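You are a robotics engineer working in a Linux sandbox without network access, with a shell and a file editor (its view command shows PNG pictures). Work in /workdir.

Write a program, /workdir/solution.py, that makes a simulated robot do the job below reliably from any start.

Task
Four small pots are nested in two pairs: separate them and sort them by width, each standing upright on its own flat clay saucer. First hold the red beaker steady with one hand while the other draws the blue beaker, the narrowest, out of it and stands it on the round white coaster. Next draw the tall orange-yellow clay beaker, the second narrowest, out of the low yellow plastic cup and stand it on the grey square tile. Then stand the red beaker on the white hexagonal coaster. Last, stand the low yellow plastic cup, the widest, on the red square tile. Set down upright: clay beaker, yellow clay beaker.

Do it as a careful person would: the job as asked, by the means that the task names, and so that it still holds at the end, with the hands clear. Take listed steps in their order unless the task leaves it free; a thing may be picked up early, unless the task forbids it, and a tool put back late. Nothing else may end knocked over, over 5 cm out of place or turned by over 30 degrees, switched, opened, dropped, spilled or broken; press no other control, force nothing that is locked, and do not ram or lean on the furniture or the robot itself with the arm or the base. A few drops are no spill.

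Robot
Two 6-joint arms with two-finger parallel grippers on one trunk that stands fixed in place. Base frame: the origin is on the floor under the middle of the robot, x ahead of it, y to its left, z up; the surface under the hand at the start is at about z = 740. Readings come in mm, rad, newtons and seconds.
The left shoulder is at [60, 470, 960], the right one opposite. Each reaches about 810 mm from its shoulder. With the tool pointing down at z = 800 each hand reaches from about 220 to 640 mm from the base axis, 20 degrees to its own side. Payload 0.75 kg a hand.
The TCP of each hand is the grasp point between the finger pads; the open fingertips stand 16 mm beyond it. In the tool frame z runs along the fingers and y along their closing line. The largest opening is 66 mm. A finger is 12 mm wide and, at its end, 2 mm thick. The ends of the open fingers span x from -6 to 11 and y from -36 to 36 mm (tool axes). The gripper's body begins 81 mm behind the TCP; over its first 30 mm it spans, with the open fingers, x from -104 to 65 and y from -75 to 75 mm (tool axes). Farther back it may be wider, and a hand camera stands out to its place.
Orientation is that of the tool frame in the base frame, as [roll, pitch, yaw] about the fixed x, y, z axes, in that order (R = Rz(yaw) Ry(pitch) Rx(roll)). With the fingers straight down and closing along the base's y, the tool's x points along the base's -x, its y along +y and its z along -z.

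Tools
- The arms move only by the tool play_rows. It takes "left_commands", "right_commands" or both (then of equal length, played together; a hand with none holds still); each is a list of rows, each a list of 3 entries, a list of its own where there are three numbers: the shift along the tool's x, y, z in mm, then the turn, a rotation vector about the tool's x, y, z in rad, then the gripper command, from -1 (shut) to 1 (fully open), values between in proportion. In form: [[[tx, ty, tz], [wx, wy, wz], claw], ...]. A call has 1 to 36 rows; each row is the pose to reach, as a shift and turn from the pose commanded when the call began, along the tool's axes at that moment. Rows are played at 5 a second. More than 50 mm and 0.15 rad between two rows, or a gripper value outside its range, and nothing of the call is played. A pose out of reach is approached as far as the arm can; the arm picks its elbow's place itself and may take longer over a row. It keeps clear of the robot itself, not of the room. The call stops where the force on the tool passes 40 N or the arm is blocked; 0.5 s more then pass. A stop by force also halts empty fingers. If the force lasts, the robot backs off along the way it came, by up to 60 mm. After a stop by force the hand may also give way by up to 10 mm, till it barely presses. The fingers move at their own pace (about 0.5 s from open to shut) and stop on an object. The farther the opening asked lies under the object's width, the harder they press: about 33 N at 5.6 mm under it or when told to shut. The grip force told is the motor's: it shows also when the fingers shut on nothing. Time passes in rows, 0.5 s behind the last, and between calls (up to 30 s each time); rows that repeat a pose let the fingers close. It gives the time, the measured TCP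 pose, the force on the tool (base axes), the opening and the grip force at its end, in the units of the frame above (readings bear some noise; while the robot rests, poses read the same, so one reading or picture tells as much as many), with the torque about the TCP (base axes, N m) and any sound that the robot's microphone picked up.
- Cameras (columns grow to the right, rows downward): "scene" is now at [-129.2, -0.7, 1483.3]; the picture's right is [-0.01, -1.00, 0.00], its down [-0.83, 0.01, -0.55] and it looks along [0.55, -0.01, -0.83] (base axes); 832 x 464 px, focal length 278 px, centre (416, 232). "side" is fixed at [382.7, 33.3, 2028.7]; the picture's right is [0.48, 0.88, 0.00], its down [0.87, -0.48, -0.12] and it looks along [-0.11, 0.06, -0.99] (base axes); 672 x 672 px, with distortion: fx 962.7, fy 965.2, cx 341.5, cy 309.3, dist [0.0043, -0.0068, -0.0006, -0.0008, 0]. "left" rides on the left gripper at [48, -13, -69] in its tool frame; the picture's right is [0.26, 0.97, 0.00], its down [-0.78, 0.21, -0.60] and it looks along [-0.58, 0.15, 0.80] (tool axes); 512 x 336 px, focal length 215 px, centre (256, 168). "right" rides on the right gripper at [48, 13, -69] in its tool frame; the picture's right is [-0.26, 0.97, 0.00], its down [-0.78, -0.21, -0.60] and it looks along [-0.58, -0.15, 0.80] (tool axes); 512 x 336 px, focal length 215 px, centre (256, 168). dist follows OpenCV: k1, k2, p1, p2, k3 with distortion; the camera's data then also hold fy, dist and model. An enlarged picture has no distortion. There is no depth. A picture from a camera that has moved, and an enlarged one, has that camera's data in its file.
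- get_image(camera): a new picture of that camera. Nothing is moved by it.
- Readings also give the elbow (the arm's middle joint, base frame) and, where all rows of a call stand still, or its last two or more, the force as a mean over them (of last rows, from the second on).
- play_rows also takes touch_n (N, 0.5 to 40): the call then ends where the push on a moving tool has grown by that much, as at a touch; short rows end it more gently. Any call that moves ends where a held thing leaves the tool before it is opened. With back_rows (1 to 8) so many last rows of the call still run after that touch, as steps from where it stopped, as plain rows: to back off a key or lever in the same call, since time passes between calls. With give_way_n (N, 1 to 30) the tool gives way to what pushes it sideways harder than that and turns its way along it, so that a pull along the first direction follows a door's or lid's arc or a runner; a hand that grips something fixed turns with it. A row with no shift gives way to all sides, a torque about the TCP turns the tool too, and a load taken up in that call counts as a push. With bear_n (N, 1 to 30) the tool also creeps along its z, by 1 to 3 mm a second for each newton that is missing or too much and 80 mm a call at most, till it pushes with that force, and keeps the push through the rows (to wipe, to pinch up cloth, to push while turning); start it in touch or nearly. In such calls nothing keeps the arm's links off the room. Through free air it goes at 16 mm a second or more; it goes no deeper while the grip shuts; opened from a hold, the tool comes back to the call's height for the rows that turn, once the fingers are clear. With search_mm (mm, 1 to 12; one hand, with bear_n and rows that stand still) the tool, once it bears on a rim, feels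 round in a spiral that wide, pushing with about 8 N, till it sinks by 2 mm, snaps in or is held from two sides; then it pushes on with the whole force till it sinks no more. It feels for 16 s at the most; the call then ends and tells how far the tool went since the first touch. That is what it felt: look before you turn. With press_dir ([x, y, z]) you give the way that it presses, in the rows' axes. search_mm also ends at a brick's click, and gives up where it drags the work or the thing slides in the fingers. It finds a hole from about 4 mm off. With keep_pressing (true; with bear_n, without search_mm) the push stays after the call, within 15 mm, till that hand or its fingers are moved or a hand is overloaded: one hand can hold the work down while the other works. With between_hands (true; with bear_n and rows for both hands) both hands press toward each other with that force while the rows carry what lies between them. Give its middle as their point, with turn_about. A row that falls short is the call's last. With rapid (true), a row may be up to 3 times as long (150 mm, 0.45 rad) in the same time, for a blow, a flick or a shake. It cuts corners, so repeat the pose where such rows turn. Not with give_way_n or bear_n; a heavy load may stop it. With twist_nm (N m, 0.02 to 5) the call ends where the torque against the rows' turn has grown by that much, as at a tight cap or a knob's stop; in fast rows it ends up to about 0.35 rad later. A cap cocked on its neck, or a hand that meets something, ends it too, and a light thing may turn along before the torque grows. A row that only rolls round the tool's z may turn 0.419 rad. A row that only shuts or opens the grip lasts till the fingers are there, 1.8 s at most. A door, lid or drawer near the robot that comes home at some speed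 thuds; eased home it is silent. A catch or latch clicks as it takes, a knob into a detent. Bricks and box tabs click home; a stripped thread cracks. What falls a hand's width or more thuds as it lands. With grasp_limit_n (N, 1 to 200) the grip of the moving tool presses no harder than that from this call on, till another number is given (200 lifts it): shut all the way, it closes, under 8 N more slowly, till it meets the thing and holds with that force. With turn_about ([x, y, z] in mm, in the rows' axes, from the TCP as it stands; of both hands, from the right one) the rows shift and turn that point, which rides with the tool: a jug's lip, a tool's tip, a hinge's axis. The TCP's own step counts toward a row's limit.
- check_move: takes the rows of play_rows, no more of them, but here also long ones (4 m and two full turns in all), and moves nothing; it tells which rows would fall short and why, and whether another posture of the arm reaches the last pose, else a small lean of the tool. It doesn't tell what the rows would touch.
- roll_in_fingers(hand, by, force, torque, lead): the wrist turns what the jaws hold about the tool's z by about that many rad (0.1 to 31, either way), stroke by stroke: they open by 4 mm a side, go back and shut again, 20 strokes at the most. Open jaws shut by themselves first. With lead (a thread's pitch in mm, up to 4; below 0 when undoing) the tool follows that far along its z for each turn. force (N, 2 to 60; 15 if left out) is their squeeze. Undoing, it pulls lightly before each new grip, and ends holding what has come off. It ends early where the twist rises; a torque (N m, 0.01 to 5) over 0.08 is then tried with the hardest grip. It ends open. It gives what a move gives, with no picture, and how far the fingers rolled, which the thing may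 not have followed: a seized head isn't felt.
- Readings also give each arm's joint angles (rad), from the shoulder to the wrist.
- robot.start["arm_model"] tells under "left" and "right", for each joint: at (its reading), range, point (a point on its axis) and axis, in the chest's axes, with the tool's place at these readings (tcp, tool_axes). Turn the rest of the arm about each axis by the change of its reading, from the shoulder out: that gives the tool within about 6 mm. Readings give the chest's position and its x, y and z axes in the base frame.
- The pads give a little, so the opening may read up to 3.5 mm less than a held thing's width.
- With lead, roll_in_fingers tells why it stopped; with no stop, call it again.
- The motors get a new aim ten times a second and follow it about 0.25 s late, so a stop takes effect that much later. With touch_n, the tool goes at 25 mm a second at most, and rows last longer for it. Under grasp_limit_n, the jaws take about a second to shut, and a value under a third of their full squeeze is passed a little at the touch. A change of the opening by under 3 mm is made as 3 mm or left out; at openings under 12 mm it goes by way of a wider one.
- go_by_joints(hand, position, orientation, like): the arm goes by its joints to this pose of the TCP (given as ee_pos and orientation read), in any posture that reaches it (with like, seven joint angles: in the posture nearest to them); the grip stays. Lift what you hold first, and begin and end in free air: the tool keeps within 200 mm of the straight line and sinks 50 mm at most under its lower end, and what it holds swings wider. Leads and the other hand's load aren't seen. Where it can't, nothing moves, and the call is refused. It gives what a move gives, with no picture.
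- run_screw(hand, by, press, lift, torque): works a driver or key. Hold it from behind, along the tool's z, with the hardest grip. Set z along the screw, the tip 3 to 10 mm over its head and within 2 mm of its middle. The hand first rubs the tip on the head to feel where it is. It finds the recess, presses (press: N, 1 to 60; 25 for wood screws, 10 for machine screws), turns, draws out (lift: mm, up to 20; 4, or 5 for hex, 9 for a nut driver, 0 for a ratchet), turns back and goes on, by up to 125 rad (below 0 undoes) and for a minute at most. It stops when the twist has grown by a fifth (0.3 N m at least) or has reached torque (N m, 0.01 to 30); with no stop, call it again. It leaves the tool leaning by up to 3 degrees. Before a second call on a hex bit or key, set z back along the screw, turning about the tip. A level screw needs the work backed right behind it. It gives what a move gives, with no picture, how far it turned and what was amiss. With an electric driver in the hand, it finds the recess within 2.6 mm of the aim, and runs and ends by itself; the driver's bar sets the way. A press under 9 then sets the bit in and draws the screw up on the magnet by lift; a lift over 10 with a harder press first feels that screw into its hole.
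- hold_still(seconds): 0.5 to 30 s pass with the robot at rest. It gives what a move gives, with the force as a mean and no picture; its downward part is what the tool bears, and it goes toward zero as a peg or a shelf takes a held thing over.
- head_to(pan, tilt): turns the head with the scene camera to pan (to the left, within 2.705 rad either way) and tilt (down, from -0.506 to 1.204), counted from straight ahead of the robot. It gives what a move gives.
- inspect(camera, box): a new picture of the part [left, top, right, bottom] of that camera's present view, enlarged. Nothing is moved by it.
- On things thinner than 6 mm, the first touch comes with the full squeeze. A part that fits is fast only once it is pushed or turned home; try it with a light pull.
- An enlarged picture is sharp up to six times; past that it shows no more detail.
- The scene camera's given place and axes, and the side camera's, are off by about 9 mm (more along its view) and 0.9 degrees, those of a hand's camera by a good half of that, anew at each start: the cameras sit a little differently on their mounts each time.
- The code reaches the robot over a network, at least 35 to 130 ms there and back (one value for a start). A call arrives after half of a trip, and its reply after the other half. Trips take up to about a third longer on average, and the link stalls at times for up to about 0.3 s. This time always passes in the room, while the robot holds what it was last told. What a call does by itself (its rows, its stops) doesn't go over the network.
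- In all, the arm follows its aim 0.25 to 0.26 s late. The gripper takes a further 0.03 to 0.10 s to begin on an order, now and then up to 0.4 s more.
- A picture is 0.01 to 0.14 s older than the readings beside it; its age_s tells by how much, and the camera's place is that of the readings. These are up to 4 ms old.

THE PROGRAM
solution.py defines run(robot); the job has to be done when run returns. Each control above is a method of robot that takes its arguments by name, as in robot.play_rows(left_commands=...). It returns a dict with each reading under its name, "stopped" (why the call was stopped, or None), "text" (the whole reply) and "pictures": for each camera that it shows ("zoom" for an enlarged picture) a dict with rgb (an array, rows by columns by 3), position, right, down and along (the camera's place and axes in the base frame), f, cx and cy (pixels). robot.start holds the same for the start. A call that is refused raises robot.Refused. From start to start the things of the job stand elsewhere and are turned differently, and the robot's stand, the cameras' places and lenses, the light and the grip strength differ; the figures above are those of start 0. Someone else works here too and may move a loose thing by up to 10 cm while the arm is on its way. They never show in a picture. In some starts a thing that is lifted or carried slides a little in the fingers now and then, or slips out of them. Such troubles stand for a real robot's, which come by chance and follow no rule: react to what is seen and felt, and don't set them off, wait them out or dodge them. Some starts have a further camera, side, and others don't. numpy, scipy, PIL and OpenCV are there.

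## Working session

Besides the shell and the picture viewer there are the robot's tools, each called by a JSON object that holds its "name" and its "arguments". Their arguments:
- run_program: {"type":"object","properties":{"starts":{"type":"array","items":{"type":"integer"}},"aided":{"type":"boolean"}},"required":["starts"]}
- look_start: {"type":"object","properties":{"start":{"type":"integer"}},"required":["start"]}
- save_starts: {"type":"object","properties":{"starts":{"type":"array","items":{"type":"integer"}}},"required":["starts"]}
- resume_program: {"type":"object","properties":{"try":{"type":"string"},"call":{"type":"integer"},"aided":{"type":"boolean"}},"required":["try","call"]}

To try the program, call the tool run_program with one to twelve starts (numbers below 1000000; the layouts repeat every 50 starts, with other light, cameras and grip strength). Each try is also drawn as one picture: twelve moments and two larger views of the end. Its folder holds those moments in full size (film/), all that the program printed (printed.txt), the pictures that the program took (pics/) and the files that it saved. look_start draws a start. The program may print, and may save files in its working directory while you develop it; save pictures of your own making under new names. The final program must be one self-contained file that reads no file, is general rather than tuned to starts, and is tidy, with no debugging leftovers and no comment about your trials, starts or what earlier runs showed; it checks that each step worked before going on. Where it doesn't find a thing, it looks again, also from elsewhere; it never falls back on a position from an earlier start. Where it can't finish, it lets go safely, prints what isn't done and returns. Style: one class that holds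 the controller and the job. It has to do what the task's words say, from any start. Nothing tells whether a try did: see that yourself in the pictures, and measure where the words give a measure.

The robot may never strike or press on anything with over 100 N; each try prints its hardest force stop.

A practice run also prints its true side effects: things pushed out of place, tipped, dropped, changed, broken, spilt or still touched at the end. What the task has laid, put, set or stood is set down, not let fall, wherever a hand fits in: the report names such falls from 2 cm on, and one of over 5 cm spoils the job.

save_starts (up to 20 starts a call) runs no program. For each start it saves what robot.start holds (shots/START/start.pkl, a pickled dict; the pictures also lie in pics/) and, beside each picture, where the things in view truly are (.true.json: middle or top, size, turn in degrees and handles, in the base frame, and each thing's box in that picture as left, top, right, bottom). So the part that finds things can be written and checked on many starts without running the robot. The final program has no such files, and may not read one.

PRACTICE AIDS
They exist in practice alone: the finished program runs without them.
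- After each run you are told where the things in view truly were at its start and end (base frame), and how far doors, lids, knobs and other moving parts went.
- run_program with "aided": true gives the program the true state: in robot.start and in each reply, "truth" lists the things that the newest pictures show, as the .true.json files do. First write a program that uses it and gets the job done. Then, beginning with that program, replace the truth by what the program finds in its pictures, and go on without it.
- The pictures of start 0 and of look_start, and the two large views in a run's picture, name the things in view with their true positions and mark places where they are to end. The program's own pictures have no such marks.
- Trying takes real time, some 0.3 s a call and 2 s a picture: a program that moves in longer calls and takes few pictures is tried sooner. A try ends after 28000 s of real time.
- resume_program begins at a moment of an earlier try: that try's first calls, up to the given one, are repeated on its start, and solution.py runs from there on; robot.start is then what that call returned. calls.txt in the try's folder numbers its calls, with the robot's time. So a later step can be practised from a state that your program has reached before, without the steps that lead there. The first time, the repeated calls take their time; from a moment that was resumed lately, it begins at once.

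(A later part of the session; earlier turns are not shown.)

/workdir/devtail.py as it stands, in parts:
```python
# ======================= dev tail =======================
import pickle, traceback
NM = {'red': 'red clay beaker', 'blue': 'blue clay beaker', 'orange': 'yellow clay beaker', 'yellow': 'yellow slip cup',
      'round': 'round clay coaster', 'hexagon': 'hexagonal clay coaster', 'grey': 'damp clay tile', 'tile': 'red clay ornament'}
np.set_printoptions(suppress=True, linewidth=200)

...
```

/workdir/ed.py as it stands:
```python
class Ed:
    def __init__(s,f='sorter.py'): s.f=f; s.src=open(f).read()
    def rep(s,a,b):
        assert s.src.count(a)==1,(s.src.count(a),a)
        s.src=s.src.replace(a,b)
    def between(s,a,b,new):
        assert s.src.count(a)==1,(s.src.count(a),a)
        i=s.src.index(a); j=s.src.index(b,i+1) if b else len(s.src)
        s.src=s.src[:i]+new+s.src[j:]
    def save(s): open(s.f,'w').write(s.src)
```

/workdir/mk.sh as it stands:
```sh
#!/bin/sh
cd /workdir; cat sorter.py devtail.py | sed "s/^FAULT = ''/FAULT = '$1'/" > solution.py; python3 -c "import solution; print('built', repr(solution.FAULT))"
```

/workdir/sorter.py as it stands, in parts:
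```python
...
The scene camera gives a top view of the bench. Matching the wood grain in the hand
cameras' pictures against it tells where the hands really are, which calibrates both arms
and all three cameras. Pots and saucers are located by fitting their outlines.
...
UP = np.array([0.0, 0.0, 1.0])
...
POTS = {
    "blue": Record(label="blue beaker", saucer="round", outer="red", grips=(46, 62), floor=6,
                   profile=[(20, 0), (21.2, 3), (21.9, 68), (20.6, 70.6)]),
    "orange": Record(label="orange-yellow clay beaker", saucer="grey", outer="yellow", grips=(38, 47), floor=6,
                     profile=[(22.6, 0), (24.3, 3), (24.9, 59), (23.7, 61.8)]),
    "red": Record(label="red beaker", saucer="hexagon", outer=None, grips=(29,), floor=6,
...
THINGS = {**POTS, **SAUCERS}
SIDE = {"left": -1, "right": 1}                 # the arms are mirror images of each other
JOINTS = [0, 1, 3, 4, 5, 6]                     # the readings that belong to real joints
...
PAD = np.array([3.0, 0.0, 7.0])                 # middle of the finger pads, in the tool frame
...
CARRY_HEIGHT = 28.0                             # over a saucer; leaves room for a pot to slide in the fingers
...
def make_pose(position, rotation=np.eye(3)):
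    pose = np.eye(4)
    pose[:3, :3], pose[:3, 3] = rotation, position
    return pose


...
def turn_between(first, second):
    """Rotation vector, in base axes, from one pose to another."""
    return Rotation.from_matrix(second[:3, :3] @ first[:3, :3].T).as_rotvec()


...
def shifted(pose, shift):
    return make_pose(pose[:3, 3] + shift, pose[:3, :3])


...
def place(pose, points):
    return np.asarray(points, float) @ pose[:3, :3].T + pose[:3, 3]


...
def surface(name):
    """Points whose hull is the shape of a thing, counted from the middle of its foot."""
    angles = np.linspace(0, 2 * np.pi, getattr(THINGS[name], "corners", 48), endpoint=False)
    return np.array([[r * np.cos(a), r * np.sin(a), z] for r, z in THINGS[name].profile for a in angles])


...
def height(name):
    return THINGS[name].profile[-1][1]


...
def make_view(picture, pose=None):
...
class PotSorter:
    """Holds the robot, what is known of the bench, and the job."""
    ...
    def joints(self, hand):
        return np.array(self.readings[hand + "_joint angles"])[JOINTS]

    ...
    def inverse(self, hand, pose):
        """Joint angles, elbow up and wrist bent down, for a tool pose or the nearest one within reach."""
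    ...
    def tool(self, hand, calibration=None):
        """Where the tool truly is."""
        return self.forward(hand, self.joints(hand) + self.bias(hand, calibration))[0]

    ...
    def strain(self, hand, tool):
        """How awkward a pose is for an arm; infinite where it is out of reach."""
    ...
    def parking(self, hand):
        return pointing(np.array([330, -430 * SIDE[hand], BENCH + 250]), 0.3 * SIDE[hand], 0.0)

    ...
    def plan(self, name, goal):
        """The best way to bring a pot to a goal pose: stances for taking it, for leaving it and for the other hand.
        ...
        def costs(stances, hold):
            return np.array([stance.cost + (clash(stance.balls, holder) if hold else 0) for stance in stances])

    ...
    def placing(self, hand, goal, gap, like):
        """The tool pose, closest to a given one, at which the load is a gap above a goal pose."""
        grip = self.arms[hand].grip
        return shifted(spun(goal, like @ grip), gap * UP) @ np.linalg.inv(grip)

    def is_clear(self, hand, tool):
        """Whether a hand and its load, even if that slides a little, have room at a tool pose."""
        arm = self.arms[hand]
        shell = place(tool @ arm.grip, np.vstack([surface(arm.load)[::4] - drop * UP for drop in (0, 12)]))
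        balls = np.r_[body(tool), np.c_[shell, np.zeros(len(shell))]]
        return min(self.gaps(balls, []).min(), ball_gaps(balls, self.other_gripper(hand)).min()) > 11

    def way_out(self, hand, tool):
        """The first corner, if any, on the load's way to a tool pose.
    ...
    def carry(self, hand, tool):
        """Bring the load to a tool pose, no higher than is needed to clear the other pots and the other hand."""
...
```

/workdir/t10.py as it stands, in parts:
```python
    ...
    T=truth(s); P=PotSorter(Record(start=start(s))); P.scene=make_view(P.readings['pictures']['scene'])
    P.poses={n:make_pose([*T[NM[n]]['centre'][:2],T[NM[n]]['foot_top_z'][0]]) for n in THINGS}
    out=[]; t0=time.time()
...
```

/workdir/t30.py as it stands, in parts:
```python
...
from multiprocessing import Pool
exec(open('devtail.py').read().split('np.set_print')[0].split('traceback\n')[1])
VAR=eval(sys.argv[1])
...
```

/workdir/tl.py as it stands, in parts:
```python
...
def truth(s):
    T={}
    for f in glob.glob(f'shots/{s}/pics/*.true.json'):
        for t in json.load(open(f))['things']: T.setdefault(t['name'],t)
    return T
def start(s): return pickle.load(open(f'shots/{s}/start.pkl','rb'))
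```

```bash
cd /workdir; cat > t31.py <<'E'
"""carry paths of blue and orange on the saved layouts: corner, strain, joint steps, clearance"""
import time,sys; from sorter import *; from tl import *
exec(open('devtail.py').read().split('np.set_print')[0].split('traceback\n')[1])
def put(P,h,tool,w=66):
    q=np.zeros(7); q[JOINTS]=P.inverse(h,tool); P.readings={**P.readings,h+'_joint angles':q,h+'_width':w}
for s in range(int(sys.argv[1]),int(sys.argv[2])):
    T=truth(s); P=PotSorter(Record(start=start(s))); P.scene=make_view(P.readings['pictures']['scene'])
    P.poses={n:make_pose([*T[NM[n]]['centre'][:2],T[NM[n]]['foot_top_z'][0]]) for n in THINGS}; out=[]
    for n in ('blue','orange'):
        for h in SIDE: put(P,h,P.parking(h))
        p=P.plan(n,P.goal(n)); h=p.take.hand; o=POTS[n].outer; up=UP*(height(o)-POTS[o].floor+19)
        if p.hold: put(P,p.hold.hand,p.hold.tool,54)
        put(P,h,shifted(p.take.tool,up),44); a=P.arms[h]; a.load=n; a.grip=p.take.grip; P.poses[n]=P.tool(h)@a.grip
        goal=P.placing(h,p.leave.pose,CARRY_HEIGHT,p.leave.tool); c=P.way_out(h,goal); got=[]
        P.move=lambda hand,*ps,**k: got.extend(ps); t0=time.time(); P.carry(h,goal)
        Q=np.array([P.inverse(h,x) for x in [P.tool(h)]+got]); b=goal[:2,3]-P.tool(h)[:2,3]; v=c[0][:2,3]-P.tool(h)[:2,3] if c else None
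        foot=[(x@a.grip)[2,3] for x in got]
        out.append(f"{n[0]} {h[0]} bear {np.degrees(np.arctan2(b[1],b[0])):.0f} out {np.degrees(np.arctan2(v[1],v[0])) if c else np.nan:.0f} n{len(got)} str {max(P.strain(h,x) for x in got):.1f} dq {np.abs(np.diff(Q,axis=0)).max():.2f} unclear {sum(not P.is_clear(h,x) for x in got)} z {max(foot):.0f} tilt {max(np.degrees(np.arccos(min((x@a.grip)[2,2],1))) for x in got):.0f} {time.time()-t0:.1f}s")
        a.load=None; P.poses[n]=P.goal(n)
    print(s,' | '.join(out))
E
export OMP_NUM_THREADS=1; (python3 t31.py 0 20 > /tmp/a.txt 2>&1 &  python3 t31.py 20 40 > /tmp/b.txt 2>&1; wait); cat /tmp/a.txt /tmp/b.txt
```

```text
0 b l bear 73 out 20 n17 str 0.8 dq 0.07 unclear 1 z 823 tilt 0 0.1s | o r bear -80 out -20 n15 str 0.3 dq 0.09 unclear 0 z 799 tilt 0 0.1s
1 b l bear 32 out 20 n24 str 0.9 dq 0.07 unclear 0 z 819 tilt 0 0.1s | o r bear -64 out -20 n16 str 0.4 dq 0.07 unclear 0 z 799 tilt 0 0.1s
2 b l bear 61 out 30 n14 str 0.9 dq 0.11 unclear 0 z 827 tilt 0 0.1s | o r bear -84 out -20 n14 str 0.3 dq 0.09 unclear 0 z 799 tilt 0 0.1s
3 b r bear 10 out 0 n13 str 1.4 dq 0.15 unclear 0 z 827 tilt 0 0.1s | o r bear -60 out -20 n19 str 0.0 dq 0.05 unclear 0 z 799 tilt 0 0.1s
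4 b l bear 42 out 20 n16 str 1.9 dq 0.11 unclear 0 z 827 tilt 0 0.1s | o r bear -57 out -20 n16 str 0.4 dq 0.04 unclear 0 z 799 tilt 0 0.1s
5 b l bear 42 out 20 n15 str 1.4 dq 0.08 unclear 1 z 823 tilt 0 0.1s | o r bear -112 out -20 n16 str 0.3 dq 0.10 unclear 0 z 799 tilt 0 0.1s
6 b l bear 73 out 20 n12 str 0.7 dq 0.07 unclear 0 z 819 tilt 0 0.1s | o r bear -101 out -20 n14 str 0.6 dq 0.12 unclear 0 z 799 tilt 0 0.1s
7 b l bear 50 out 30 n18 str 0.9 dq 0.07 unclear 1 z 827 tilt 0 0.1s | o r bear -16 out -20 n15 str 0.1 dq 0.05 unclear 0 z 799 tilt 0 0.1s
8 b l bear 61 out 20 n24 str 0.8 dq 0.07 unclear 0 z 819 tilt 0 0.1s | o r bear -74 out -20 n18 str 0.6 dq 0.09 unclear 0 z 799 tilt 0 0.1s
9 b l bear 39 out 20 n18 str 0.6 dq 0.05 unclear 1 z 823 tilt 0 0.1s | o r bear -85 out -20 n15 str 0.3 dq 0.09 unclear 0 z 799 tilt 0 0.1s
10 b l bear 32 out 30 n14 str 2.1 dq 0.10 unclear 1 z 827 tilt 0 0.1s | o r bear -83 out -20 n16 str 0.4 dq 0.08 unclear 0 z 799 tilt 0 0.1s
11 b l bear 71 out 30 n12 str 2.0 dq 0.10 unclear 0 z 827 tilt 0 0.1s | o r bear -82 out -20 n17 str 0.4 dq 0.07 unclear 0 z 799 tilt 0 0.1s
12 b l bear 49 out 30 n16 str 2.6 dq 0.11 unclear 1 z 827 tilt 0 0.1s | o r bear -55 out -20 n13 str 0.4 dq 0.05 unclear 0 z 799 tilt 0 0.1s
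13 b l bear 48 out 20 n24 str 0.7 dq 0.07 unclear 0 z 819 tilt 0 0.1s | o r bear -91 out -20 n17 str 0.6 dq 0.11 unclear 0 z 799 tilt 0 0.1s
14 b l bear 51 out 30 n18 str 2.6 dq 0.11 unclear 1 z 827 tilt 0 0.1s | o r bear -63 out -20 n18 str 0.4 dq 0.04 unclear 0 z 799 tilt 0 0.1s
15 b l bear 75 out 20 n15 str 0.7 dq 0.07 unclear 0 z 819 tilt 0 0.1s | o r bear -58 out -20 n16 str 0.6 dq 0.07 unclear 0 z 799 tilt 0 0.1s
16 b l bear 90 out 20 n17 str 0.7 dq 0.09 unclear 0 z 819 tilt 0 0.1s | o r bear -66 out -20 n13 str 0.3 dq 0.07 unclear 0 z 799 tilt 0 0.1s
17 b l bear 70 out 30 n14 str 0.9 dq 0.13 unclear 0 z 827 tilt 0 0.1s | o r bear -28 out -20 n12 str 0.0 dq 0.04 unclear 0 z 799 tilt 0 0.1s
18 b l bear 54 out 20 n16 str 0.9 dq 0.05 unclear 1 z 823 tilt 0 0.1s | o r bear -50 out -20 n13 str 0.3 dq 0.07 unclear 0 z 799 tilt 0 0.1s
19 b l bear 98 out 20 n13 str 0.8 dq 0.08 unclear 0 z 823 tilt 0 0.1s | o r bear -81 out -20 n16 str 0.3 dq 0.09 unclear 0 z 799 tilt 0 0.1s
20 b l bear 32 out 30 n14 str 2.0 dq 0.10 unclear 0 z 827 tilt 0 0.1s | o r bear -62 out -20 n12 str 0.3 dq 0.08 unclear 0 z 799 tilt 0 0.1s
21 b l bear 70 out 20 n17 str 1.1 dq 0.11 unclear 0 z 827 tilt 0 0.1s | o r bear -20 out -20 n12 str 0.0 dq 0.06 unclear 0 z 799 tilt 0 0.1s
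22 b l bear 39 out 20 n13 str 2.2 dq 0.14 unclear 1 z 827 tilt 0 0.1s | o r bear -56 out -20 n18 str 0.2 dq 0.08 unclear 0 z 799 tilt 0 0.1s
23 b l bear 51 out 30 n12 str 2.0 dq 0.10 unclear 1 z 827 tilt 0 0.1s | o r bear -74 out -20 n18 str 0.4 dq 0.06 unclear 0 z 799 tilt 0 0.1s
24 b l bear 93 out 20 n13 str 0.8 dq 0.10 unclear 1 z 823 tilt 0 0.1s | o r bear -52 out -20 n17 str 0.1 dq 0.04 unclear 0 z 799 tilt 0 0.1s
25 b l bear 68 out 30 n15 str 2.6 dq 0.11 unclear 1 z 827 tilt 0 0.1s | o r bear -110 out -20 n15 str 0.4 dq 0.08 unclear 0 z 799 tilt 0 0.1s
26 b l bear 55 out 30 n18 str 2.0 dq 0.10 unclear 0 z 827 tilt 0 0.1s | o r bear -56 out -20 n16 str 0.3 dq 0.05 unclear 0 z 799 tilt 0 0.1s
27 b l bear 107 out 20 n15 str 0.8 dq 0.09 unclear 0 z 823 tilt 0 0.1s | o r bear -107 out -20 n15 str 0.3 dq 0.09 unclear 0 z 799 tilt 0 0.1s
28 b l bear 84 out 30 n13 str 2.0 dq 0.10 unclear 1 z 827 tilt 0 0.1s | o r bear -17 out -20 n13 str 0.1 dq 0.05 unclear 0 z 799 tilt 0 0.1s
29 b l bear 45 out 20 n19 str 1.2 dq 0.11 unclear 0 z 827 tilt 0 0.1s | o r bear -68 out -20 n18 str 0.4 dq 0.05 unclear 0 z 799 tilt 0 0.1s
30 b l bear 81 out 20 n12 str 1.1 dq 0.12 unclear 1 z 827 tilt 0 0.1s | o r bear -84 out -20 n16 str 0.4 dq 0.07 unclear 0 z 799 tilt 0 0.1s
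31 b l bear 67 out 30 n15 str 2.0 dq 0.10 unclear 0 z 827 tilt 0 0.1s | o r bear -87 out -20 n14 str 0.3 dq 0.09 unclear 0 z 799 tilt 0 0.1s
32 b l bear 41 out 20 n17 str 0.9 dq 0.05 unclear 1 z 823 tilt 0 0.2s | o r bear -75 out -20 n18 str 0.4 dq 0.08 unclear 0 z 799 tilt 0 0.1s
33 b l bear 32 out 30 n15 str 2.0 dq 0.10 unclear 1 z 827 tilt 0 0.1s | o r bear -58 out -20 n19 str 0.4 dq 0.04 unclear 0 z 799 tilt 0 0.1s
34 b l bear 87 out 20 n14 str 0.7 dq 0.09 unclear 0 z 819 tilt 0 0.1s | o r bear -68 out -20 n18 str 0.2 dq 0.07 unclear 0 z 799 tilt 0 0.1s
35 b l bear 48 out 30 n17 str 1.4 dq 0.12 unclear 0 z 827 tilt 0 0.1s | o r bear -77 out -20 n16 str 0.4 dq 0.07 unclear 0 z 799 tilt 0 0.1s
36 b l bear 83 out 20 n15 str 0.8 dq 0.09 unclear 0 z 823 tilt 0 0.1s | o r bear -95 out -20 n15 str 0.3 dq 0.08 unclear 0 z 799 tilt 0 0.1s
37 b l bear 33 out 20 n30 str 1.1 dq 0.17 unclear 1 z 827 tilt 27 0.1s | o r bear -70 out -20 n16 str 0.4 dq 0.06 unclear 0 z 799 tilt 0 0.1s
38 b l bear 61 out 20 n15 str 0.7 dq 0.08 unclear 0 z 819 tilt 0 0.1s | o r bear -111 out -20 n16 str 0.3 dq 0.09 unclear 0 z 799 tilt 0 0.1s
39 b l bear 91 out 20 n13 str 0.7 dq 0.12 unclear 0 z 819 tilt 0 0.1s | o r bear -82 out -20 n16 str 0.3 dq 0.07 unclear 0 z 799 tilt 0 0.1s
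```

```bash
cd /workdir; cat > edit18.py <<'E'
from ed import Ed
e=Ed()
e.rep('''        shell = place(tool @ arm.grip, np.vstack([surface(arm.load)[::4] - drop * UP for drop in (0, 12)]))
''','''        slide = 0.75 * max(height(arm.load) - place(np.linalg.inv(arm.grip), PAD)[2], 0)
        shell = place(tool @ arm.grip, np.vstack([surface(arm.load)[::4] - drop * UP for drop in (0, slide)]))
''')
e.rep("POTS[outer].floor + 22 if outer","POTS[outer].floor + 20 if outer")
e.rep('''        return Record(hand=hand, pose=pose, grip=grip, tool=tool, balls=balls, cost=cost) if cost < np.inf else None
''','''        if cost == np.inf:
            return None
        return Record(hand=hand, pose=pose, grip=grip, tool=tool, roll=self.inverse(hand, tool)[3], balls=balls, cost=cost)
''')
e.rep('''                swing = np.array([[np.linalg.norm(turn_between(take.tool, leave.tool)) for leave in leaves] for take in takes])
''','''                swings = np.array([[swing(take, leave) for leave in leaves] for take in takes])
''')
e.rep('''costs(leaves, hold) + 0.7 * swing ** 2
''','''costs(leaves, hold) + swings
''')
e.rep('''        best, outer, carried = Record(cost=np.inf)''','''        def swing(take, leave):
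            return 0.7 * np.sum(turn_between(take.tool, leave.tool) ** 2) + 3 * (abs(take.roll - leave.roll) > 2.5)

        best, outer, carried = Record(cost=np.inf)''')
e.save()
E
python3 edit18.py && export OMP_NUM_THREADS=1 && python3 t31.py 35 39 && ./mk.sh
```

```text
35 b l bear 48 out 30 n17 str 1.5 dq 0.08 unclear 0 z 823 tilt 0 0.1s | o r bear -77 out -20 n16 str 0.4 dq 0.07 unclear 0 z 795 tilt 0 0.1s
36 b l bear 83 out 20 n15 str 0.8 dq 0.09 unclear 0 z 815 tilt 0 0.1s | o r bear -95 out -20 n15 str 0.3 dq 0.08 unclear 0 z 795 tilt 0 0.1s
37 b l bear 33 out 20 n14 str 2.4 dq 0.11 unclear 0 z 823 tilt 0 0.1s | o r bear -70 out -20 n16 str 0.4 dq 0.06 unclear 0 z 795 tilt 0 0.1s
38 b l bear 61 out 20 n15 str 0.7 dq 0.08 unclear 0 z 812 tilt 0 0.1s | o r bear -111 out -20 n16 str 0.3 dq 0.09 unclear 0 z 795 tilt 0 0.1s
built ''
```

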